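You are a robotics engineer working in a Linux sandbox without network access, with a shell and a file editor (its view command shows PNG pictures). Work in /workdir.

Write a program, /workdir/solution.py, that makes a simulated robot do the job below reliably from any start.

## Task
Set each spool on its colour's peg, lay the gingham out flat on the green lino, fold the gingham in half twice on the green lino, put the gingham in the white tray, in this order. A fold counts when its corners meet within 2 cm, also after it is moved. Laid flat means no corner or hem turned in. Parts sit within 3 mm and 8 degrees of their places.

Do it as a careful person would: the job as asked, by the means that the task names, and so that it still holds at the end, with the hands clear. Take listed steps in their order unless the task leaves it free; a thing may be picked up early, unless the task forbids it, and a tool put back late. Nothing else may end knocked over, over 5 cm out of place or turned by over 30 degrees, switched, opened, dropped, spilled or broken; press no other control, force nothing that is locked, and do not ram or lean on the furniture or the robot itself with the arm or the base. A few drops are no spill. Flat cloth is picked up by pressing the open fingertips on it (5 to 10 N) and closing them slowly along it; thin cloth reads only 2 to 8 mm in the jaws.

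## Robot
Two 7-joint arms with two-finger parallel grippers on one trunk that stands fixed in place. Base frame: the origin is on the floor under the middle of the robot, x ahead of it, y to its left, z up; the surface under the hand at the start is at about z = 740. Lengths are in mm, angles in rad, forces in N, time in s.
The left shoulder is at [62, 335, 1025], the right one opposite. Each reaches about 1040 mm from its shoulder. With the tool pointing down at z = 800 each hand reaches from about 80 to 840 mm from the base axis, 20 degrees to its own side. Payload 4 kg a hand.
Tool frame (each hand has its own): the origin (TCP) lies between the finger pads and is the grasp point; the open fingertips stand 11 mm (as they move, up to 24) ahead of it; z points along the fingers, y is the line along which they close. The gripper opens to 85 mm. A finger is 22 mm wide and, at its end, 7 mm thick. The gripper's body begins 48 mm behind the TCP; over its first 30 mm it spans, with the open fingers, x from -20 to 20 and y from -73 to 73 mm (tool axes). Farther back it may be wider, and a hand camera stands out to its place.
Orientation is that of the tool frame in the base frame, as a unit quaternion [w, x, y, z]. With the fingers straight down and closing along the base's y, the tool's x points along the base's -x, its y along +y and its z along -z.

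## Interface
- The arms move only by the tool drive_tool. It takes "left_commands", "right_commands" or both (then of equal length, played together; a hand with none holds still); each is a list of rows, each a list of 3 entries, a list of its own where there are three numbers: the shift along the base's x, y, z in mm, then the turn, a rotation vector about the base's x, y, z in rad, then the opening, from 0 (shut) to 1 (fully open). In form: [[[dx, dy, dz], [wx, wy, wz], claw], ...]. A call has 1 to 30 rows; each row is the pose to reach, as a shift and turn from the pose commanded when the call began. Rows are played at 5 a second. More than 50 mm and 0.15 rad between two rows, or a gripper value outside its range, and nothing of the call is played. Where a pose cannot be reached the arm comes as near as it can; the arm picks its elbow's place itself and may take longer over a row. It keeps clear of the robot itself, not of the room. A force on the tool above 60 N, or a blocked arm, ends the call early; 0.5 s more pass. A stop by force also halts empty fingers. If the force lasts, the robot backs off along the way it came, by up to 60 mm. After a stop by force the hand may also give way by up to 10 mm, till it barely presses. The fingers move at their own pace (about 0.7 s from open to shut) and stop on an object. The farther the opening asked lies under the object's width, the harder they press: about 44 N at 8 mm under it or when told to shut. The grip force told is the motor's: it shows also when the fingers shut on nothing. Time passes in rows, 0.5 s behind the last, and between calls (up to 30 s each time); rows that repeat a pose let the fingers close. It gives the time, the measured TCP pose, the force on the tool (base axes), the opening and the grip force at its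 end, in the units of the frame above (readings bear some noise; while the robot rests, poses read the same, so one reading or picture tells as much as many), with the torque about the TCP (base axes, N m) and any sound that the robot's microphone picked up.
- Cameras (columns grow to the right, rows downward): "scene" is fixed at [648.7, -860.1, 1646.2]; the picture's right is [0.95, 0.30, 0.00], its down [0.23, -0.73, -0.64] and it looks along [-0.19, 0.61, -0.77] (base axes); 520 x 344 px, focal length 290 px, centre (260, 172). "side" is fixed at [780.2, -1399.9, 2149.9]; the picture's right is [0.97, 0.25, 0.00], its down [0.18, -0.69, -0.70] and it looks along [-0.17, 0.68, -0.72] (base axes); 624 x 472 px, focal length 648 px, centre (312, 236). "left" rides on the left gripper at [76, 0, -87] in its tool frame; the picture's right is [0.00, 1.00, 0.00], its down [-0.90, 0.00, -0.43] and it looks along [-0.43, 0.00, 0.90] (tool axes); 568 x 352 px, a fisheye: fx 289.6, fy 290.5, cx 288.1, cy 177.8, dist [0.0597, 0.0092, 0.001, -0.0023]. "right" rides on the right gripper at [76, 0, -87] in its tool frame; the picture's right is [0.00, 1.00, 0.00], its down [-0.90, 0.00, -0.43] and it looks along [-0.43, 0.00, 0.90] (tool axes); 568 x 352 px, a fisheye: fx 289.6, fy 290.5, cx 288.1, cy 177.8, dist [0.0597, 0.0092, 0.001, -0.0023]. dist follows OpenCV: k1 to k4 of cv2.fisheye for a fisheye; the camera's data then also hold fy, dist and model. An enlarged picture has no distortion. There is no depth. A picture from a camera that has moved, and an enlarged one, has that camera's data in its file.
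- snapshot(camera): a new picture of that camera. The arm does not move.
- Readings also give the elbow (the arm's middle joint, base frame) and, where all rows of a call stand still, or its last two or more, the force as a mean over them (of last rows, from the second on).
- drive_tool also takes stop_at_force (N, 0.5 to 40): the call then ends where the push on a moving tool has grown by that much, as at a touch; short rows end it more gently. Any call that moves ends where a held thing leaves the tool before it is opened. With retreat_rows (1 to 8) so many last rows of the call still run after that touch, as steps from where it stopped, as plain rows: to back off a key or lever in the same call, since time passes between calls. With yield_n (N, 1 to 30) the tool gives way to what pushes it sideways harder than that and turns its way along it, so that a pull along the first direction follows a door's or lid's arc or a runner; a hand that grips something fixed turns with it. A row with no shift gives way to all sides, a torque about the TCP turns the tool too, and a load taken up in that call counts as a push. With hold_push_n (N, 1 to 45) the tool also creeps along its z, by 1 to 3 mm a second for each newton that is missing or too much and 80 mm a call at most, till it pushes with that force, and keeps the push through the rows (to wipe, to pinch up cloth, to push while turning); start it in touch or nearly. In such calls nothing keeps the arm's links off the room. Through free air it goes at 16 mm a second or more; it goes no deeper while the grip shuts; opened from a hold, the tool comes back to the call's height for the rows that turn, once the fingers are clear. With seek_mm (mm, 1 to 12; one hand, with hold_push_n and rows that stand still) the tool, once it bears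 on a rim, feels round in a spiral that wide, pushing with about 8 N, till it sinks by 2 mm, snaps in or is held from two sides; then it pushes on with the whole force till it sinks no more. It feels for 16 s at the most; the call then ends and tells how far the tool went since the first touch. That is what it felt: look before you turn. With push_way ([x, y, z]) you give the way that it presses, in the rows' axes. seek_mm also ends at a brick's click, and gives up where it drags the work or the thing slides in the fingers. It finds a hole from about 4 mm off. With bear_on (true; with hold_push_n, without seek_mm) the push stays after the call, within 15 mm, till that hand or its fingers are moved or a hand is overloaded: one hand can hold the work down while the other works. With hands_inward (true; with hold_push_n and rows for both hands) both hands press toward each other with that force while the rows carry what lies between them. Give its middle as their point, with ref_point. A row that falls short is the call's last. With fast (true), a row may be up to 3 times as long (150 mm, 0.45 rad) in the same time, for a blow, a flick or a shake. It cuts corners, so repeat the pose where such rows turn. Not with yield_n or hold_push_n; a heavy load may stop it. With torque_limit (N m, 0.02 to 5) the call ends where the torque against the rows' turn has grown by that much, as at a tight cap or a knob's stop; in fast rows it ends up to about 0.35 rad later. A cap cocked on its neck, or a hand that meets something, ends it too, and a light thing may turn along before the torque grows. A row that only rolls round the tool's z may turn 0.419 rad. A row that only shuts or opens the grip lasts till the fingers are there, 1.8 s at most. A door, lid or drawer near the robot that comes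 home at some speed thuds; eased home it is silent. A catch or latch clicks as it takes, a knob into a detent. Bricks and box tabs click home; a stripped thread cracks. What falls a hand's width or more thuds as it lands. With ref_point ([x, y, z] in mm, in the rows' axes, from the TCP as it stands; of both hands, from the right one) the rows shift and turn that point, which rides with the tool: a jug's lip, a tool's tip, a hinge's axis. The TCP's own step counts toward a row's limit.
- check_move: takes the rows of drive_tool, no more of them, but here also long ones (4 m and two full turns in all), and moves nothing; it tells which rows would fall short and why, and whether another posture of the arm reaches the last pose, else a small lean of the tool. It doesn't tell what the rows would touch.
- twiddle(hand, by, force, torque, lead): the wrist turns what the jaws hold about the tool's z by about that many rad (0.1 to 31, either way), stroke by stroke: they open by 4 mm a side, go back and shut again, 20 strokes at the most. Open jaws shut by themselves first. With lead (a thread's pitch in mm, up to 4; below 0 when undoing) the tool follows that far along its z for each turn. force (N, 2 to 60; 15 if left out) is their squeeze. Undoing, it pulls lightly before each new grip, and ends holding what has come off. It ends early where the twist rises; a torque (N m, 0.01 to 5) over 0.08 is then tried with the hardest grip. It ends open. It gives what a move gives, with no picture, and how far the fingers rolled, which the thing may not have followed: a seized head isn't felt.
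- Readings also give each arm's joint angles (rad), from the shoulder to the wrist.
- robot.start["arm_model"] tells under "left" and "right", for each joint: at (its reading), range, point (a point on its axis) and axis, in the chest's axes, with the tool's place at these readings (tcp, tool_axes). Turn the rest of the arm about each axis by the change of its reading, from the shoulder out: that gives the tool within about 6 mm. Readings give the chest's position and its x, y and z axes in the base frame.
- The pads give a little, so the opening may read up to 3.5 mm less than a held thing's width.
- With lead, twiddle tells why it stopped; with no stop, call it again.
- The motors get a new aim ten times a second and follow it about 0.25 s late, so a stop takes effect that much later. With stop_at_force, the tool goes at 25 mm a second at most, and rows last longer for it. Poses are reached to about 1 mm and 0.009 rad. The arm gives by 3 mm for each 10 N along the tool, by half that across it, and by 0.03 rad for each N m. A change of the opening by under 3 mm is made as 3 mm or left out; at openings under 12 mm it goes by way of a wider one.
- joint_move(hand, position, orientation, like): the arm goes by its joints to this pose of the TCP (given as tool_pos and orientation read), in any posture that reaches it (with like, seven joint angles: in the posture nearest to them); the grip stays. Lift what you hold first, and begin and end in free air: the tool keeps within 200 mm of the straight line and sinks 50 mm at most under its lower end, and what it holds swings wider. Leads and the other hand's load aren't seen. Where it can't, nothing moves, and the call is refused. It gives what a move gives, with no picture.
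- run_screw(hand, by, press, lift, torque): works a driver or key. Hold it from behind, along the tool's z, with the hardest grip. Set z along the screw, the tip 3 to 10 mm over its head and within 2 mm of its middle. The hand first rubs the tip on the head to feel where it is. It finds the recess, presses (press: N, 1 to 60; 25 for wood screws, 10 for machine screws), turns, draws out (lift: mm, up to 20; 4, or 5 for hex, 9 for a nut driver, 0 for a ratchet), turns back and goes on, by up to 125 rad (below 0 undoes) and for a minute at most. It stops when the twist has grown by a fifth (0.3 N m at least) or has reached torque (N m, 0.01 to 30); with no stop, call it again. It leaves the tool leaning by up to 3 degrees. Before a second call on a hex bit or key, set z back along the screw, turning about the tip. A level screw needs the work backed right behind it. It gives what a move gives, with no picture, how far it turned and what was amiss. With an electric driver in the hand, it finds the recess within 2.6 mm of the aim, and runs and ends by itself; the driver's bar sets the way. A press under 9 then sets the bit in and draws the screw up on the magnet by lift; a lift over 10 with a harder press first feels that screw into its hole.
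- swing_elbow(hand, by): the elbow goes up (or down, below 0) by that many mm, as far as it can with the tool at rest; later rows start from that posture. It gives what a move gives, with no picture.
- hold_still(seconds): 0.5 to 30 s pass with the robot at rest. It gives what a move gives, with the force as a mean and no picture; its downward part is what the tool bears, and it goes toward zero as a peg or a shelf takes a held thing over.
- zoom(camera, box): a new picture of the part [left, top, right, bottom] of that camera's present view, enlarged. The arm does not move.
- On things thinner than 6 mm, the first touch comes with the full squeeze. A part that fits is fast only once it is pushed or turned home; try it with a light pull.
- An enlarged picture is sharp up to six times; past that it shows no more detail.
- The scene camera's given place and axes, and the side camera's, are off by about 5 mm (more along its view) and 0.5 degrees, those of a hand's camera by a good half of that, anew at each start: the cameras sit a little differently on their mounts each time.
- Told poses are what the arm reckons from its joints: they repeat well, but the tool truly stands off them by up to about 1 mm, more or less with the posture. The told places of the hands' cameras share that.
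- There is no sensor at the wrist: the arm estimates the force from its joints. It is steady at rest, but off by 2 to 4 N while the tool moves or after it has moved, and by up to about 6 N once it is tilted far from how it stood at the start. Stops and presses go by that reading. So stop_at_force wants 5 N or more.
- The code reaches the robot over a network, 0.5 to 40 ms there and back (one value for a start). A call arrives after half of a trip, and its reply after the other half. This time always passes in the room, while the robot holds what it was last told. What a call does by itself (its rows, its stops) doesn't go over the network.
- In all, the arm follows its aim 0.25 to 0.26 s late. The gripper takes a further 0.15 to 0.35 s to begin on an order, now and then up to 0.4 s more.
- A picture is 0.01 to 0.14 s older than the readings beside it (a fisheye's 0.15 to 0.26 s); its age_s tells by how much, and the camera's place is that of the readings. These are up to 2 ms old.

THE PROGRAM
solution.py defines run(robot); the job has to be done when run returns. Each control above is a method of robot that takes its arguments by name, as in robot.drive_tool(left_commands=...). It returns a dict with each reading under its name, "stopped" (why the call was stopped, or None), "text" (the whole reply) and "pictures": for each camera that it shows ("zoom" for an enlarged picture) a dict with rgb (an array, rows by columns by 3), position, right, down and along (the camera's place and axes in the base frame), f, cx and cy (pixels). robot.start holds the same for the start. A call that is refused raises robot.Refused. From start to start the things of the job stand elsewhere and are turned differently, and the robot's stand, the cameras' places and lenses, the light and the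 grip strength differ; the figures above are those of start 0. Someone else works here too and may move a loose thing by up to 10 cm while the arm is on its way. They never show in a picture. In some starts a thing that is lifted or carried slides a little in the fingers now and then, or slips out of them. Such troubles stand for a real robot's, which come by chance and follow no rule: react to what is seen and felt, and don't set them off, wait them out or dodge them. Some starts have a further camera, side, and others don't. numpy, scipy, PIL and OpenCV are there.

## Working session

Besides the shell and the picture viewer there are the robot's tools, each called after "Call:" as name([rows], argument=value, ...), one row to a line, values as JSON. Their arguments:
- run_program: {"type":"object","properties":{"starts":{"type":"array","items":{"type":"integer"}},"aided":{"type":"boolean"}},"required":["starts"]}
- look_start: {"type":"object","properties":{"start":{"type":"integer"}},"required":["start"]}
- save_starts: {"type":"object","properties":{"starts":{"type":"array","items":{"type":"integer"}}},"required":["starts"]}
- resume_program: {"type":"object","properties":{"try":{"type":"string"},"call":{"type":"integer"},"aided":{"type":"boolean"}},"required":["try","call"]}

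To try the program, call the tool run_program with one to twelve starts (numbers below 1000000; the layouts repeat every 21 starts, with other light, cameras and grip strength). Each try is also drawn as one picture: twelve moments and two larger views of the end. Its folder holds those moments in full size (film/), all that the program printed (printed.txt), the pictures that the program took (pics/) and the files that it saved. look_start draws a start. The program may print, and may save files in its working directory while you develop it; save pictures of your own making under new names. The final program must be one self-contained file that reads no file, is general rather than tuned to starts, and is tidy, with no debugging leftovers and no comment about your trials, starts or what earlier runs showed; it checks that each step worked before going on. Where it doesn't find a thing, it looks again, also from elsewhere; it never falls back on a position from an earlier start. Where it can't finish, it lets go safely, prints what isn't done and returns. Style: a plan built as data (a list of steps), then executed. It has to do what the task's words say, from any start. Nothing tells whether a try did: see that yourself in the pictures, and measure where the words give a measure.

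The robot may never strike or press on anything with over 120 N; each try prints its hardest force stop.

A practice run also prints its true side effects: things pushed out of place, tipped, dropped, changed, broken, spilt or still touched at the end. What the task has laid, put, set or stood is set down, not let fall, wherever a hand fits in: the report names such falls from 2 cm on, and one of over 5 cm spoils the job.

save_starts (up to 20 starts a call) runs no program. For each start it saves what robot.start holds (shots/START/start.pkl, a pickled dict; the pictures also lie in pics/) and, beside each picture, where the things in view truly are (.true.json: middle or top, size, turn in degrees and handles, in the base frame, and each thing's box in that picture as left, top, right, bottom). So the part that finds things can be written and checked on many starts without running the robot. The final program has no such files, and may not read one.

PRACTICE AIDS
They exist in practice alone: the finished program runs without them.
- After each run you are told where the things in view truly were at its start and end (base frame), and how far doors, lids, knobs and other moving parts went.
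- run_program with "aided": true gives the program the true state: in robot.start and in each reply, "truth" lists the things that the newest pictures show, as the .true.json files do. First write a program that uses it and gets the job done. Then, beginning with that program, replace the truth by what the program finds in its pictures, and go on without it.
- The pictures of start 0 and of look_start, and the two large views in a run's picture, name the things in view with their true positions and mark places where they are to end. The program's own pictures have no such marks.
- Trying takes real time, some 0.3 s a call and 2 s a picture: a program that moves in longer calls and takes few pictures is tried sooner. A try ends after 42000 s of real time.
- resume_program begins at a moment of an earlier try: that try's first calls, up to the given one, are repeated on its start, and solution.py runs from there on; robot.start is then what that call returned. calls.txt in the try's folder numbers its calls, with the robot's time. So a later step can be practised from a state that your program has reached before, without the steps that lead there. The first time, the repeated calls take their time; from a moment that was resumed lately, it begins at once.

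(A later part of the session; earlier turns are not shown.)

```bash
cd /workdir && cat dev/fold.py && cat dev/t28.py dev/t30.py
```

```text
# ---------------------------------------------------------------- folding

FOLD_X, FOLD_DRAG, FOLD_WIDTH, FOLD_STROKE = 365.0, 330.0, 44.0, 20.0
FOLD_TILT = 0.17
EDGE_DEPTH, TOW_LEAN, EAR = 26.0, 1.18, 34.0
CORNER_FALL, HEM_SLACK, FOLD_LEAD = np.array([23.5, 26.0]), 10.0, 13.0
SIDEWAYS_POSTURE = [-1.2, 1.3, -1.2, 1.9, 0.25, 0.9, 1.7]
TRAILER, FRONT_SHIFT = 135.0, 8.0


def towed(hitch, facing, bend, goal):
    """The places and headings of a cloth's front that is towed by way of the bend to the goal, and its slew at each."""
    path = []
    for aim in (bend, goal):
        for place in np.linspace(hitch, aim, int(norm(aim - hitch) / 15) + 2)[1:]:
            slew = wrap(heading(place - hitch) - facing)
            hitch, facing = place, facing + norm(place - hitch) * np.sin(slew) / TRAILER
            path.append((*hitch, facing, slew))


def tow_path(hitch, facing, tray, lead):
    """The tow that keeps the cloth between the tray's walls and slews it least toward its open side."""
    axes = np.array([tray.way, across(tray.way)])
    middle = tray.middle + FRONT_SHIFT * axes[1]

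    def cost(path):
        ahead, aside = axes @ (path[:, :2] - middle).T
        turn, slew = wrap(path[:, 2] - heading(tray.way)), np.maximum(path[:, 3], -0.5 * path[:, 3])
        behind = np.linspace(-EDGE_DEPTH, 2 * lead + EDGE_DEPTH, 12)[:, None]
        off = abs(aside - behind * turn)[ahead - behind > -TRAY_HALF].max()
        return (slew[ahead > -TRAY_HALF - 40].max() / 0.3) ** 2 + (slew.max() / 0.6) ** 2 + (off / 24) ** 2

    paths = [towed(hitch, facing, hitch + length * toward(facing + slew), middle + [lead, aside] @ axes)
             for length, slew, aside in lattice((40, 80, 120, 160), np.linspace(-0.75, 0.75, 16), np.arange(-20, 21, 5))]
    return min(paths, key=cost)


def tow_pose(point, facing, lean):
    """The right hand's pose for towing that way, turned outward if the wrist would come too near the shoulder."""
    poses = (by_fingertips(point, way + 1.5 * np.pi, -lean * toward(way)) for way in facing + np.arange(0, 1.5, 0.02))
    return next(pose for pose in poses if norm(to_wrist("right", pose)) > 268)


class Folder:
    """Folds the cloth twice and tows it into the tray."""

    def __init__(self, cloth, tray):
        self.cloth, self.tray, self.bench, self.arms = cloth, tray, cloth.bench, cloth.arms
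        self.half = self.near = self.facing = None

    def check_fold(self, outline, size):
        """Layers that do not lie on each other make the outline larger than it should be."""
        self.cloth.sheet = sheet = Sheet(outline)
        excess = np.array([sheet.extent(way) for way in (across(self.facing), self.facing)]) - size[:, None]
        self.near = sheet.middle
        state(f"FOLD u {excess[0]} v {excess[1]} flaw {sheet.flaw:.1f} miss {miss()}")  # dev
        if abs(excess).max() > 16 or excess.mean(1).max() > 12 or sheet.flaw > 15:
            raise Trouble("the corners do not meet")

    def check_strip(self):
        self.check_fold(self.cloth.inspect(self.near)[0], self.half * [1, 2])

    def check_square(self):
        """Checks the twice folded cloth, and that it lies either in the tray or well clear of it."""
        self.tray.find()
        self.check_fold(self.find_square(), self.half)
        closeup(self)  # dev
        sheet = self.cloth.sheet
        if not self.tray.holds(sheet.outline) and self.tray.beyond(sheet.edge_middles(self.facing)).min() < 95:
            raise Trouble("the gingham lies on or against the tray's rim")

    def check_tray(self):
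        """Towing may roll the second fold, which lengthens the open side, or tuck the fold's open end under."""
        self.check_square()
        sheet = self.cloth.sheet
        if not self.tray.holds(sheet.outline):
            raise Trouble("the gingham is not inside the tray")
        if sheet.extent(self.facing)[1] > self.half[1] + 8 or sheet.bluntness(self.facing + across(self.facing)) > 17:
            raise Trouble("the corners no longer meet")

    def take_middle(self):
        """Pinches both ends of the stripe's edge that runs across the middle of the cloth."""
        cloth, bench = self.cloth, self.bench
        ends = dict(zip(HANDS, cloth.sheet.edge_middles(toward(np.pi / 2))[::2]))
        span = ends["left"] - ends["right"]
        way, inward = across(unit(span)), {hand: -side_of(hand) * unit(span) for hand in HANDS}
        wave = 1j * np.sign(stripes(cloth.view, ends["right"], way, unit(span), norm(span) - 4).imag)

        def pose(hand):
            yaw = heading(span) + np.pi * (hand == "right")
            return cloth.off_the_edge(over_table(ends[hand] + FROM_HEM * inward[hand], yaw, FOLD_WIDTH), inward[hand])

        bench.travel_both({hand: pose(hand).shifted(52 * UP).but(width=FULL_OPENING) for hand in HANDS})
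        for hand in HANDS:
            view = Map([bench.picture(hand, FINGERTIPS)], TABLE + 2, ends[hand], 60, 0.5)
            seen = stripes(view, ends[hand], way, inward[hand], 4 + CHECK)
            print("  middle off", round(np.angle(seen / wave) / (2 * np.pi) * CHECK, 1), round(abs(seen), 3))  # dev
            ends[hand] = ends[hand] + np.angle(seen / wave) / (2 * np.pi) * CHECK * way
        cloth.pinch({hand: pose(hand) for hand in HANDS})

    def fold_once(self):
        """Lifts the cloth by the middles of its side hems till both halves hang, and lays it down toward the robot."""
        cloth, arms = self.cloth, self.arms
        self.half = np.array([cloth.sheet.extent(way).mean() / 2 for way in np.eye(2)])
        drop = self.half[0]
        self.take_middle()
        left, right = (fingertips(arms.pose(hand))[:2] for hand in HANDS)
        gap, end = norm(left - right) + 1, np.array([FOLD_X, cloth.place[1]])

        def stage(xy, height, line=np.pi / 2):
            return {hand: by_fingertips(at(xy + side_of(hand) * gap / 2 * toward(line), TABLE + height),
                                        line + np.pi * (hand == "right"), hand=hand) for hand in HANDS}

        cloth.move_abreast([stage((left + right) / 2, height, heading(left - right)) for height in (98, drop + 13)] +
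                           [stage(end + [FOLD_DRAG, 0], drop + 13)], step=30)
        arms.rest(1.0)
        state("hang")  # dev
        cloth.check_hold(HANDS)
        way_down = ((FOLD_DRAG, drop - 12), (0.65 * FOLD_DRAG, drop - 45), (60, 26), (35, 11), (FOLD_STROKE - 5, 8))
        cloth.move_abreast([stage(end + [back, 0], height) for back, height in way_down], step=25)
        arms.grip({hand: 34 for hand in HANDS})
        cloth.press(HANDS, 3)
        cloth.bear({hand: [arms.pose(hand).shifted([-FOLD_STROKE, 0, 0])] for hand in HANDS}, 3)
        arms.move({hand: [arms.pose(hand).shifted([-8, 0, rise]) for rise in (20, 60)] for hand in HANDS}, step=15)
        self.near, self.facing = end + [drop / 2, 0], toward(-np.pi / 2)

    def take_fold(self, end, along, way, depth):
        """Pins the cloth that deep behind the end of a fold which faces that way, and sweeps the fold against the pin."""
        hand, cloth, arms = "left", self.cloth, self.arms

        def pose(shut):
            width = (1 - shut) * (depth + 12)
            height = 4.5 - width / 2 * np.sin(FOLD_TILT) + tip_ahead(width) - tip_ahead(0)
            middle = end + 13 * along + (6 - depth / 2 - 0.42 * shut * (depth + 12)) * way
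            return by_fingertips(at(middle, TABLE + height), heading(along), -FOLD_TILT * way, hand).but(width=width)

        self.bench.park("right")
        self.bench.travel_both({hand: pose(0).shifted(12 * UP)})
        cloth.press([hand], PINCH_PUSH)
        sunk = (arms.pose(hand).p - pose(0).p) * UP
        cloth.bear({hand: [pose(shut).shifted(sunk) for shut in np.linspace(0, 1, 8)[1:]]}, PINCH_PUSH)
        cloth.bear({hand: [arms.pose(hand).but(width=0)]}, PINCH_PUSH)
        cloth.rise([hand], 20)
        state(f"fold taken 20 {miss()}")  # dev
        cloth.check_hold([hand])

    def take_edge(self, raised, grip, aside, least):
        """Raises an edge through those poses of the left hand and shuts the right one on its faces, coming in that much aside."""
        bench, arms = self.bench, self.arms
        raised = [arms.pose("left").shifted(-12 * UP)] + raised
        bench.go("left", *raised[1:], step=20)
        state(f"K seen {miss()}")  # dev
        wait, close, inside = (grip.shifted(aside + deep * grip.axes[:, 2] + rise * UP)
                               for deep, rise in ((-90, 25), (-28, 3), (EDGE_DEPTH, 0)))
        bench.swing_to("right", wait.shifted(at(-40 * grip.lean, 75)), SIDEWAYS_POSTURE)
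        print("  joints", arms.last["right_joint angles"])  # dev
        self.cloth.check_hold(["left"])
        bench.go("right", wait, close, step=25)
        bench.go("right", inside, step=15)
        eye(bench, "right")  # dev
        arms.go("right", *[inside.blend(inside.shifted(-aside).but(width=14), t) for t in (0.25, 0.5, 0.75, 1)])
        arms.grip({"right": 0})
        state("pinched K"); eye(bench, "right")  # dev
        if arms.opening("right") < least:
            bench.go("right", inside, close, wait, step=15)
            bench.go("left", *raised[::-1], step=20)
            arms.grip({"left": PINCH_WIDTH})
            raise Trouble("not all the layers are in the fingers")

    def take_end(self):
        """Raises the right end's hems by the fold till they run straight up from their corners, and takes them near those."""
        end, other_end, corner = (self.cloth.sheet.corner(way) for way in ((-1, -1), (-1, 1), (1, -1)))
        along, hem = unit(other_end - end), unit(corner - end)
        self.take_fold(end, along, across(along), 20)
        corner, reach = at(end + self.half[0] * hem, TABLE + 4), self.half[0] - 13
        ways = [unit(at(inward * along - np.cos(slope) * hem, np.sin(slope)))
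                for slope, inward in ((0.35, 0.14), (0.65, 0.23), (0.97, 0.35))]
        grip = by_fingertips(corner + EAR * ways[-1] - at(4 * (along + hem), 0), np.pi + heading(along), 0.98 * along)
        self.take_edge([by_fingertips(corner + reach * way, np.pi / 2, (0.25, -0.25), "left") for way in ways],
                       grip.but(width=FULL_OPENING), at(-14 * hem, 0), 1.9)
        return reach - EAR - 3

    def lower_corner(self, start):
        """Where the corners that stay on the lino are seen, and the way of their hem from there."""
        view = Map([self.bench.picture("right", WIDE)], TABLE + 4, start + [0, 230], 100)
        patch = view.seen & (view.warmth > 0.11) & (self.bench.table.at(self.cloth.wood, view.xy) < 0.5)
        outlines = view.outlines(view.grown(view.grown(patch & (view.xy[..., 1] > start[1] + 165), -1.5), 1.5))
        top(view, outlines[:1])  # dev
        corner = max(find_corners(view, outlines[0]) if outlines else [], key=lambda corner: corner.xy.sum(), default=None)
        inward = corner and corner.hem_toward(corner.xy - [100, 0]).along
        state(f"K+ seen {corner.xy} q {corner.quality:.2f} from start {corner.xy - start} inward {np.degrees(wrap(heading(inward) - np.pi)):.1f}")  # dev
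        if not corner or norm(corner.xy - start - [10, 235]) > 60 or inward[0] > -0.9:
            raise Trouble("the lower corners are out of place")
        return corner.xy, inward

    def turn_over(self, gap):
        """Carries the held end over the other one and lays its corners on those that it sees there."""
        cloth, arms = self.cloth, self.arms

        def stage(xy, height, turned, tilt, inward=toward(np.pi), landed=0.0):
            turn = wrap(heading(inward) - np.pi)
            span = (gap - landed * HEM_SLACK) * inward - landed * FOLD_LEAD * across(inward)
            return {"left": by_fingertips(at(xy + span, TABLE + height), np.pi / 2 + turned * np.pi + turn,
                                          (0.45 - 0.1 * turned, 0), "left"),
                    "right": by_fingertips(at(xy, TABLE + height), 2 * np.pi + turn,
                                           (-0.38 * np.sin(turned * np.pi), tilt), "right")}

        now = {hand: arms.pose(hand) for hand in HANDS}
        start = np.array([FOLD_X + 15 + gap, min(fingertips(now["left"])[1], -88)])
        level, spans, stages = stage(start, 170, 0.1, 0.5), [norm(fingertips(now["right"]) - fingertips(now["left"])), gap], []
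        for t in (0.25, 0.5, 0.75, 1):
            left, right = (now[hand].blend(level[hand], t) for hand in HANDS)
            span = fingertips(right) - fingertips(left)
            stages.append({"left": left, "right": right.shifted(np.interp(t, [0, 1], spans) * unit(span) - span)})
        cloth.move_abreast(stages + [stage(start - [0, 30], 145, 0.1, 0.5)], step=25)
        state("hem level")  # dev
        cloth.check_hold(HANDS)
        way_over = ((20, 135, 0.35, 0.2), (90, 135, 0.55, 0.0), (145, 95, 0.9, -0.2))
        cloth.move_abreast([stage(start + [0, ahead], *rest) for ahead, *rest in way_over], step=20)
        cloth.check_hold(HANDS)
        corner, inward = self.lower_corner(start)
        self.facing = back = across(inward)
        end = corner + CORNER_FALL @ [inward, back] + HEM_SLACK * inward
        cloth.move_abreast([stage(end + short * back, height, 1, -0.2, inward, landed)
                            for short, height, landed in ((30, 48, 0.7), (8, 22, 1), (0, 13, 1))], step=15)
        state(f"laid {miss()} {fingertips(arms.pose('right'))}")  # dev
        cloth.brush_down(["left"], inward)
        arms.go("right", arms.pose("right").shifted(at(-HEM_SLACK * inward, 0)))
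        cloth.brush_down(["right"], -back)
        self.near = corner + self.half @ [inward, back] / 2

    def fold_twice(self):
        """Takes the right end of the folded cloth by its two corners and lays it on the left end."""
        self.turn_over(self.take_end())
        self.bench.go_home()

    def find_square(self):
        """The outline of the folded cloth, on the lino or in the tray."""
        tray = self.tray
        self.cloth.view = view = Map([self.bench.look("right", self.near, 400, box=WIDE)], TABLE + 6, self.near, 230)
        in_tray, at_tray = (view.box(tray.middle, tray.way, half, half) for half in (TRAY_INSIDE, TRAY_HALF + 22))
        cloth = view.gingham((self.bench.table.at(self.cloth.wood, view.xy) > 0.5) & ~in_tray)
        orange = (view.rgb[..., 0] - view.rgb[..., 2]) * cloth
        cloth &= ~at_tray | (orange > 0.38 * np.percentile(orange, 99))
        outlines = view.outlines(view.grown(view.grown(view.grown(view.grown(cloth, -2), 10), -20), 12))
        top(view, outlines[:1])  # dev
        if not outlines or area(outlines[0]) < 100 ** 2:
            raise Trouble("the folded gingham is not where it was")
        return view.outlines(view.filled(hull(view.xy[cloth & view.grown(view.filled(outlines[0]), 5)])))[0]

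    def take_front(self):
        """Raises the near end of the second fold with the left hand, so that the right one can take its middle."""
        arms = self.arms
        near, far = (self.cloth.sheet.corner(self.facing + side * across(self.facing)) for side in (-1, 1))
        along = unit(far - near)
        back = across(along)
        self.take_fold(near, along, -back, 28)
        raised = [by_fingertips(at(near + out * along + 25 * back, TABLE + height), heading(along), -0.1 * back, "left")
                  for out, height in ((20, 32), (34, 70))]
        middle = (near + far) / 2 + FRONT_SHIFT * along + 4 * back
        grip = by_fingertips(at(middle, TABLE + 48), np.pi + heading(along), TOW_LEAN * back)
        self.take_edge(raised, grip.but(width=62), 8 * UP, 2.6)
        self.bench.move({"left": raised[:1], "right": [arms.pose("right").shifted(at(-FRONT_SHIFT * along, 0))]}, step=20)
        arms.grip({"left": 24})
        self.bench.go("left", *[arms.pose("left").shifted(at(-30 * along, rise)) for rise in (25, 100)], step=20)
        state(f"hem held {miss()}")  # dev
        self.bench.park("left")

    def tow(self):
        """Draws the held cloth over the rim into the tray."""
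        hand, arms, tray = "right", self.arms, self.tray
        held, lead = arms.pose(hand), self.half[1] / 2 - EDGE_DEPTH - 3
        path = tow_path(fingertips(held)[:2], heading(-held.lean), tray, lead)
        to_go = np.linalg.norm(path[:, :2] - path[-1, :2], axis=1)
        heights = np.minimum(np.interp(to_go, (0, 25, 70, 140), (14, 34, 57, 71)), 48 + 9 * np.arange(len(path)))
        leans = np.interp(to_go, (0, 70, 250), (0.3, 1, TOW_LEAN))
        arms.go(hand, *[tow_pose(at((x, y), TABLE + height), facing, lean)
                        for (x, y, facing, _), height, lean in zip(path, heights, leans)])
        state(f"hem landed {miss()}")  # dev
        self.facing = -unit(arms.pose(hand).lean)
        self.near = fingertips(arms.pose(hand))[:2] - lead * self.facing
        if norm(fingertips(arms.pose(hand))[:2] - path[-1, :2]) > 25:
            raise Trouble("the gingham stayed behind")
        self.cloth.brush_down([hand], self.facing, 7)

    def put_away(self):
        if not self.tray.holds(self.cloth.sheet.outline):
            self.take_front()
            self.tow()
            self.bench.go_home()
__name__='x'
exec(open('/workdir/dev/t24.py').read())
def state(*a): pass
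def miss(): return ''
def closeup(*a): pass
for g in sys.argv[1].split(','):
  for c in get(g):
    tag,sh,m,w,half,wood=c; p=Picture(*sh); T=Tray.__new__(Tray); T.middle,T.way=m,w; T.find=lambda:0
    F=Folder(NS(bench=NS(look=lambda *a,**k:p,table=NS(at=lambda *a:wood)),arms=None,wood=None),T); F.near=p.eye[:2]; F.half=half; F.facing=toward(-np.pi/2)
    try: F.check_tray(); r='ok'
    except Trouble as e: r=str(e)
    if 'not inside' not in r: print(tag,r,end='; ')
__name__='x'
exec(open('/workdir/dev/t24.py').read()); __name__='__main__'; cases.__module__='__main__'
I=[]
for c in get(sys.argv[1]):
    tag=c[0]; p=Picture(*c[1]); fa=toward(-np.pi/2)
    try:
        tag,p,o,S,ex,T=check(c); O=[o]
        print(tag,'u %3.0f %3.0f v %3.0f %3.0f'%tuple(ex.ravel()),'flaw %.0f blunt %.0f'%(S.flaw,S.bluntness(fa+across(fa))),'slant',*['%.0f'%(q[-1]-q[0]) for q in S.sl],'beyond %.0f'%T.beyond(o).max(),'off',((S.middle-T.middle)@np.array([across(T.way),T.way]).T).round())
    except Trouble as e: print(tag,e); O=[]
    if tag[:3] in sys.argv[2]: I.append(pic(Map([p],TABLE+6,p.eye[:2],170,0.5),400,tag,O))
grid(I,4)
```

```bash
cd /workdir && cat dev/see.py
```

```text
# ---------------------------------------------------------------- pictures

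TABLE = 740.0
LINO = np.array([121.0, 145.0, 120.0])
CAMERA_AXES = np.array([[0, 1, 0], [-0.9025, 0, -0.4306], [-0.4306, 0, 0.9025]])
ABOVE_FINGERS, WIDE, FINGERTIPS = (168, 0, 408, 240), (112, 0, 464, 352), (144, 64, 432, 352)


def lookup(image, pixels):
    """The image's values at these (column, row) places."""
    pixels = np.asarray(pixels, np.float32)
    grid = pixels.reshape(-1, pixels.shape[-2], 2)
    values = cv2.remap(image, grid, None, cv2.INTER_LINEAR, borderMode=cv2.BORDER_REPLICATE)
    return values.reshape(pixels.shape[:-1] + image.shape[2:])


def blur(image, sigma):
    return cv2.GaussianBlur(image.astype(np.float32), (0, 0), sigma)


def circle(count):
    angles = np.arange(count) * 2 * np.pi / count
    return np.stack([np.cos(angles), np.sin(angles)], -1)


def lattice(*ranges):
    return np.stack(np.meshgrid(*ranges, indexing="ij"), -1).reshape(-1, len(ranges))


class Picture:
    """An enlarged picture of a hand's camera, which truly sits off its told place by offset."""

    def __init__(self, shot, offset, gains, shut=False):
        self.rgb = np.minimum(shot["rgb"] * gains, 255).astype(np.float32)
        self.axes = np.array([shot["right"], shot["down"], shot["along"]])
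        self.eye = np.array(shot["position"]) + np.array(offset) @ self.axes
        self.f, self.centre, self.shut = shot["f"], np.array([shot["cx"], shot["cy"]]), shut

    def sample(self, points):
        """The colours at these points, and whether each shows in the picture clear of the fingers."""
        seen_from = (points - self.eye) @ self.axes.T
        slopes = seen_from[..., :2] / np.maximum(seen_from[..., 2:], 1)
        pixels = slopes * self.f + self.centre
        inside = np.all((pixels > 1) & (pixels < len(self.rgb) - 2), -1)
        aside, down = abs(slopes[..., 0]), slopes[..., 1]
        clear = (down < 0.11) | ((aside > 0.06 + 0.6 * down if self.shut else aside < 0.27) & (down < 0.55))
        return lookup(self.rgb, pixels), inside & clear

    def onto(self, points, z):
        """Where the lines of sight through these points cross the height z."""
        rays = points - self.eye
        return (self.eye + rays * (z - self.eye[2]) / rays[..., 2:])[..., :2]


def camera_offset(picture):
    """How far a hand's camera sits off its told place (its own axes), from the outline of the open pads."""
    half, tip, face = 11.3, 9.7, 42.6
    edge = [((x, face, tip), (0, 0, 1)) for x in np.linspace(-7, 7, 8)]
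    edge += [((-half, face, z), (-1, 0, 0)) for z in np.linspace(tip - 24, tip - 4, 8)]
    edge += [((half, face + y, tip), (0.3, 0, 0.3)) for y in np.linspace(0.5, 2.5, 6)]
    points, outward = np.concatenate([edge, np.array(edge) * [1, -1, 1]]).transpose(1, 0, 2)
    light = np.log(blur(picture.rgb[..., 1], 1.5) + 10)

    def light_at(places, offsets):
        seen = ((places - CAMERA_AT) @ CAMERA_AXES.T)[None] - offsets[:, None]
        return lookup(light, seen[..., :2] / seen[..., 2:] * picture.f + picture.centre)

    best = np.zeros(3)
    for span, count, step in ((9, 29, 2.5), (1.5, 13, 1.2), (0.5, 11, 1.0)):
        offsets = best + lattice(*[np.linspace(-span, span, count)] * 3)
        contrast = light_at(points + step * outward, offsets) - light_at(points - step * outward, offsets)
        best = offsets[np.clip(contrast, -0.2, 0.6).mean(1).argmax()]
    return best


def lino_colour(*samples):
    """The lino's colour in the first of these sets of colours that shows enough of it."""
    for rgb in samples:
        red, green, blue = rgb.T
        greenish = (green > 0.54 * (red + blue)) & (abs(red / (green + 1) - 0.85) < 0.23) & (abs(blue / (green + 1) - 0.8) < 0.17)
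        if (greenish & (green > 40)).sum() > 0.03 * len(rgb):
            return np.median(rgb[greenish & (green > 40)], 0)
    return LINO


def white_balance(rgb):
    """The gains that take the colour cast out of a camera, from a picture that shows the lino."""
    gains = LINO / lino_colour(np.asarray(rgb, np.float32)[::3, ::3].reshape(-1, 3))
    return gains / gains.min()


class Map:
    """Pictures laid onto a level plane; each place shows the picture that was taken nearest to it."""

    def __init__(self, pictures, z, middle, half, grain=1.0):
        self.z, self.grain, self.origin = z, grain, np.array(middle[:2], float) - half
        xs, ys = (self.origin[i] + np.arange(0, 2 * np.broadcast_to(half, 2)[i], grain) for i in (0, 1))
        self.xy = np.stack(np.meshgrid(xs, ys), -1)
        points = np.dstack([self.xy, np.full(self.xy.shape[:2], z)])
        self.rgb, best = np.zeros(points.shape, np.float32), np.full(points.shape[:2], np.inf)
        ground = np.ones_like(self.rgb)
        for picture in pictures:
            rgb, seen = picture.sample(points)
            far = np.linalg.norm(points - picture.eye, axis=-1)
            better = seen & (far < best)
            self.rgb[better], best[better] = rgb[better], far[better]
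            ground[better] = lino_colour(rgb[seen][::7], picture.rgb[::5, ::5].reshape(-1, 3))
        self.seen = np.isfinite(best)
        self.rgb = blur(self.rgb, 0.7) + 1
        self.hue, self.saturation, _ = cv2.split(cv2.cvtColor(self.rgb, cv2.COLOR_RGB2HSV))
        self.ground = blur(ground, 0.7) + 1
        tint = np.log(self.rgb / self.ground)
        self.shade = np.exp(tint[..., 1])
        glare = (self.rgb[..., 0] > 248) | ((self.rgb[..., 0] > 215) & (self.shade > 1.26))
        self.warmth = np.maximum(tint[..., 0] - tint[..., 1], np.where(glare, 0.2, -np.inf)).astype(np.float32)
        self.lino = self.seen & self.hued(65, 195, 0.05) & (self.warmth < 0.11) & (self.shade > 0.3)

    def hued(self, low, high, saturation):
        return ((self.hue - low) % 360 < (high - low) % 360) & (self.saturation > saturation)

    def colour(self, name):
        """Where the map shows this colour of thread or disc."""
        return self.seen & {
            "red": self.hued(335, 14, 0.35),
            "green": self.hued(95, 165, 0.3) & (self.warmth < -0.17),
            "blue": self.hued(200, 250, 0.35),
            "yellow": self.hued(39, 72, 0.4),
            "black": (self.saturation < 0.25) & (self.shade < 0.72) & (self.warmth > 0.08),
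        }[name]

    def at(self, image, xy):
        xy = np.asarray(xy, float)
        return lookup(image.astype(np.float32), (np.atleast_2d(xy) - self.origin) / self.grain).reshape(
            xy.shape[:-1] + image.shape[2:])

    def distance(self, mask):
        """How far each place is from the mask."""
        return np.minimum(cv2.distanceTransform((~mask).astype(np.uint8), cv2.DIST_L2, 5), 1e4) * self.grain

    def grown(self, mask, by):
        return self.distance(mask) <= by if by > 0 else self.distance(~mask) > -by

    def box(self, middle, way, half_length, half_width):
        offset = self.xy - middle
        return (abs(offset @ way) <= half_length) & (abs(offset @ across(way)) <= half_width)

    def spot(self, middle, radius):
        return np.linalg.norm(self.xy - middle, axis=-1) <= radius

    def outlines(self, mask):
        """The outline of each patch in the mask, the largest first."""
        found, _ = cv2.findContours(mask.astype(np.uint8), cv2.RETR_EXTERNAL, cv2.CHAIN_APPROX_NONE)
        return [self.origin + c[:, 0] * self.grain for c in sorted(found, key=cv2.contourArea, reverse=True)]

    def filled(self, outline):
        mask = np.zeros(self.seen.shape, np.uint8)
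        cv2.fillPoly(mask, [np.round((outline - self.origin) / self.grain).astype(np.int32)], 1)
        return mask > 0

    def gingham(self, wood=False):
        """Where the map shows cloth with orange and pale checks; where wood is known to lie, only well inside the checks."""
        warm = self.seen & (self.warmth > 0.11) & (self.shade > 0.35)
        orange = warm & self.hued(8, 36, 0.2) & (self.saturation > blur(self.saturation, 9 / self.grain) + 0.12)
        pale = warm & (self.shade > 0.9) & (self.saturation < blur(self.saturation, 9 / self.grain) - 0.08)
        checked = np.minimum(blur(orange, 12 / self.grain), blur(pale, 12 / self.grain)) > 0.07
        core = self.grown(self.grown(checked & warm, -14), 14)
        cloth = warm & self.grown(core, 14) & (self.grown(core, -10) | np.logical_not(wood))
        return np.any([self.filled(outline) for outline in self.outlines(cloth)] + [np.zeros_like(cloth)], 0)


def area(outline):
    return cv2.contourArea(outline.astype(np.float32))


def hull(outline):
    return cv2.convexHull(outline.astype(np.float32))[:, 0].astype(float)


def centroid(outline):
    moments = cv2.moments(outline.astype(np.float32))
    return np.array([moments["m10"], moments["m01"]]) / max(moments["m00"], 1e-6)


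# ---------------------------------------------------------------- finding pegs and spools

COLOURS = ("red", "green", "blue", "yellow", "black")
THREAD_TINTS = {"red": (0.85, -0.2), "green": (-0.42, -0.5), "blue": (-0.28, 0.42), "yellow": (0.27, -0.95),
                "black": (0.03, -0.12)}
SHEEN_TINT = np.array([0.2, -0.2])
SPOOL_RADIUS, SPOOL_LENGTH, THREAD_RADIUS, THREAD_LENGTH = 15.0, 42.0, 13.0, 35.0
BOARD_TOP, STAND_TOP, PEG_TOP, PEG_PITCH, DISC_RADIUS = TABLE + 8, TABLE + 26, TABLE + 56, 60.0, 21.3


def find_disc(picture, near):
    """The middle of the disc that lies about there, whatever its colour; None if there is none."""
    view = Map([picture], STAND_TOP, near, 50, 0.5)
    lab = cv2.cvtColor(view.rgb / 256, cv2.COLOR_RGB2Lab) * np.float32([0.4, 1, 1])
    best = np.array(near, float)
    for span, step, gap in ((20, 1.0, 1.8), (1.2, 0.2, 0.8)):
        middles = best + lattice(*[np.arange(-span, span + 0.1, step)] * 2)
        inner, outer = (view.at(lab, middles[:, None] + (DISC_RADIUS + r) * circle(48)) for r in (-gap, gap))
        edge = np.linalg.norm(inner - outer, axis=-1)
        index = np.minimum(edge, 12 if step == 1 else 40).mean(1).argmax()
        best = middles[index]
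    return best if np.median(edge[index]) > 4 else None


def find_discs(view):
    """The coloured discs that lie bare, each as its colour and middle."""
    discs = []
    for name in COLOURS[:-1]:
        washed_out = view.seen & view.hued(52, 72, 0.28) & (name == "yellow")
        for outline in view.outlines(view.grown(view.colour(name) | washed_out, 1.5))[:9]:
            middle, radius = cv2.minEnclosingCircle(outline.astype(np.float32))
            if abs(radius - DISC_RADIUS - 1) < 4.5 and area(hull(outline)) > 0.72 * np.pi * radius ** 2:
                discs.append((name, np.array(middle)))
    return discs


def find_pegs(view, holes=()):
    """The row of pegs from near to far, each as its disc's colour (None under a spool) and place; or None."""
    marks, black = [(None, hole) for hole in holes] + find_discs(view), view.colour("black")
    best, least = None, 0.25
    for (_, a), (_, b) in itertools.permutations(marks, 2):
        if abs(norm(b - a) - PEG_PITCH) > 5 or b[0] < a[0]:
            continue
        for first in range(len(COLOURS) - 1):
            slots = a + np.outer(np.arange(len(COLOURS)) - first, PEG_PITCH * unit(b - a))
            hits = [next((mark for mark in marks if norm(mark[1] - slot) < 10), None) for slot in slots]
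            seen = [i for i, hit in enumerate(hits) if hit]
            if len(seen) < len(COLOURS) - 1:
                continue
            pitch, start = np.polyfit(seen, [hits[i][1] for i in seen], 1)
            row = [(hit[0] if hit else "black", start + i * pitch) for i, hit in enumerate(hits)]
            fit = min([1.0] + [view.at(black, p + 17 * circle(24)).mean() - view.at(black, p + 26 * circle(24)).mean()
                               for name, p in row if name == "black"])
            if fit > least:
                best, least = row, fit
    return best


class Spool:
    """A standing spool's top, or a lying spool's middle and axis; of one that rests on other things, its middle's height."""

    def __init__(self, xy, axis=None, z=None):
        self.xy, self.axis, self.z = np.array(xy, float), axis, z

    def footprint(self, view, margin=0.0):
        if self.axis is None:
            return view.spot(self.xy, SPOOL_RADIUS + margin)
        return view.box(self.xy, self.axis, SPOOL_LENGTH / 2 + margin, SPOOL_RADIUS + margin)


def find_holes(view):
    """Dark holes with bright wood all round them."""
    light = blur(view.rgb[..., 0], 1.0 / view.grain)
    ring = [view.xy + 9 * way for way in circle(12)]
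    dimmest = np.min([view.at(light, xy) for xy in ring], 0)
    warm, yellow = (np.mean([view.at(mask, xy) > 0.5 for xy in ring], 0)
                    for mask in (view.seen & (view.warmth > 0.08), view.hued(44, 72, 0.33)))
    wooden = (warm == 1) & (yellow < 0.45)
    holes = []
    for outline in view.outlines(wooden & (light < 0.62 * dimmest) & (dimmest > 0.75 * view.ground[..., 0])):
        middle = outline.mean(0)
        depth = np.clip(0.75 * view.at(dimmest, middle) - light, 0, None) * view.spot(middle, 6.5)
        spread = np.linalg.eigvalsh(np.cov(view.xy[depth > 0].T)) if (depth > 0).sum() > 8 else [0, 1]
        if 18 < (depth > 0).sum() * view.grain ** 2 < 95 and spread[0] > 0.4 * spread[1]:
            holes.append((view.xy * depth[..., None]).sum((0, 1)) / depth.sum())
    return holes


def find_lying(view):
    """Spools on their sides: a block of thread between two wooden flanges."""
    along, wide = THREAD_LENGTH / 2, THREAD_RADIUS
    body = lattice(np.linspace(2 - along, along - 2, 7), np.linspace(2 - wide, wide - 2, 5))
    flanges = lattice([-along - 2, along + 2], np.linspace(-wide + 2, wide - 2, 7))
    sides = lattice(np.linspace(4 - along, along - 4, 7), [-wide - 2.5, wide + 2.5])
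    trials = lattice(np.arange(-5, 5.1), np.arange(-5, 5.1), np.radians(np.arange(0, 180, 3)))
    cos, sin = np.cos(trials[:, 2:]), np.sin(trials[:, 2:])
    spools = []
    for name in COLOURS:
        thread = view.colour(name)
        wood = (view.warmth > 0.13) & (view.shade > 0.6) & ~thread & view.seen
        thread_blur, wood_blur = blur(thread, 1 / view.grain), blur(wood, 1 / view.grain)
        for outline in view.outlines(view.grown(view.grown(thread, -3), 3)):
            if not 400 < area(outline) < 1350:
                continue

            def shares(image, points):
                turned = np.stack([cos * points[:, 0] - sin * points[:, 1], sin * points[:, 0] + cos * points[:, 1]], -1)
                return view.at(image, centroid(outline) + trials[:, None, :2] + turned)

            inside = shares(thread_blur, body).mean(1)
            ends = shares(wood_blur, flanges).reshape(len(trials), 2, -1).mean(2)
            beside = shares(thread_blur + 0.3 * wood_blur, sides).mean(1)
            best = (2 * inside + ends.mean(1) - beside).argmax()
            if inside[best] > 0.6 and ends[best].min() > 0.45:
                spools.append(Spool(centroid(outline) + trials[best, :2], toward(trials[best, 2])))
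    return spools


def fit_spool(views, guess):
    """A lying or leaning spool near the guess, or None; each view is a picture, its map, its thread and its wood."""
    round_it = np.array([(0, np.sin(angle), np.cos(angle)) for angle in (-1.05, -0.45, 0, 0.45, 1.05)])
    parts = [np.vstack([THREAD_RADIUS * round_it + (along, 0, 0) for along in np.linspace(-15, 13, 5)]),
             SPOOL_RADIUS * round_it - (19, 0, 0),
             np.column_stack([np.full(10, SPOOL_LENGTH / 2), 12 * circle(10)]),
             lattice(np.linspace(-12, 12, 4), [-THREAD_RADIUS - 2.5, THREAD_RADIUS + 2.5], [0])]
    best = np.array([*guess, 0, 0])
    for shift, turn, count in ((4, np.pi / 2, 11), (2, 0.3, 5), (1, 0.12, 5)):
        trials = best + lattice(*[shift * np.arange(-2, 3)] * 3, *[np.linspace(-turn, turn, count)] * 2)
        middles, (yaw, rise) = trials[:, :3], trials[:, 3:].T
        axes, shares = np.stack([np.cos(yaw) * np.cos(rise), np.sin(yaw) * np.cos(rise), np.sin(rise)], -1), []
        for picture, view, thread, wood in views:
            axes = axes * np.where((axes * (picture.eye - middles)).sum(1) < 0, -1, 1)[:, None]
            aside = np.cross(axes, picture.eye - middles)
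            aside /= np.linalg.norm(aside, axis=1, keepdims=True)
            frames = np.stack([axes, aside, np.cross(aside, axes)], 1)
            shares.append([view.at(image, picture.onto(middles[:, None] + part @ frames, view.z)).mean(1)
                           for image, part in zip((thread, wood, wood, thread + 0.2 * wood), parts)])
        inside, far_end, near_end, beside = np.mean(shares, 0)
        index = (2 * inside + (far_end + near_end) / 2 - beside).argmax()
        best = trials[index]
    FIT[:] = inside[index], far_end[index], near_end[index], beside[index], *best  # dev
    if inside[index] > max(0.58, beside[index] + 0.3) and min(far_end[index], near_end[index]) > 0.5 \
            and abs(axes[index, 2]) < 0.92:
        return Spool(middles[index, :2], unit(axes[index, :2]), middles[index, 2])
    return None


def find_anyhow(pictures, colour, disc, places):
    """This colour's spool, if it lies or leans at any height over one of these places."""
    views = []
    for picture in pictures:
        view = Map([picture], STAND_TOP, places.mean(0), np.ptp(places, axis=0) / 2 + 60)
        thread = view.colour(colour)
        wood = (view.warmth > 0.13) & (view.shade > 0.5) & ~thread & view.seen
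        views.append((picture, view, blur(thread * (1 - 0.5 * view.spot(disc, DISC_RADIUS + 1.5)), 1), blur(wood, 1)))
    points = np.stack([np.column_stack([places, np.full(len(places), z)]) for z in TABLE + np.arange(15, 72, 4)], 1)
    votes = np.mean([view.at(blur(thread, 6) - 0.7 * blur(thread, 22), picture.onto(points, view.z))
                     for picture, view, thread, _ in views], 0)
    for _ in range(3):
        guess = points[np.unravel_index(votes.argmax(), votes.shape)]
        found = fit_spool(views, guess)
        if found:
            return found
        votes[np.linalg.norm(places - guess[:2], axis=1) < 22] = 0
    return None


def find_sag(picture, top):
    """How far a held spool has slid down from having its top there, by its hole."""
    sags = np.arange(-4, 27.0)
    hole, ring = (np.log(picture.sample(top - sags[:, None, None] * UP + radius * circle(12) @ np.eye(2, 3))[0][..., 0] + 8)
                  for radius in (1.3, 8))
    return sags[(np.percentile(ring, 15, axis=1) - hole.mean(1)).argmax()]


def thread_colour(picture, foot, sheen=0.0):
    """The colour of the thread on a spool that stands with its foot there; seen steeply, a share of it is sheen."""
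    facing = heading(picture.eye - foot)
    points = [foot + at(THREAD_RADIUS * toward(facing + turn), rise)
              for turn, rise in lattice(np.linspace(-0.5, 0.5, 7), np.linspace(9, 27, 9))]
    red, green, blue = np.log(np.median(picture.sample(np.array(points))[0], 0) + 1)
    tint = (np.array([red - green, blue - green]) - sheen * SHEEN_TINT) / (1 - sheen)
    return min(THREAD_TINTS, key=lambda name: norm(tint - THREAD_TINTS[name]))
```

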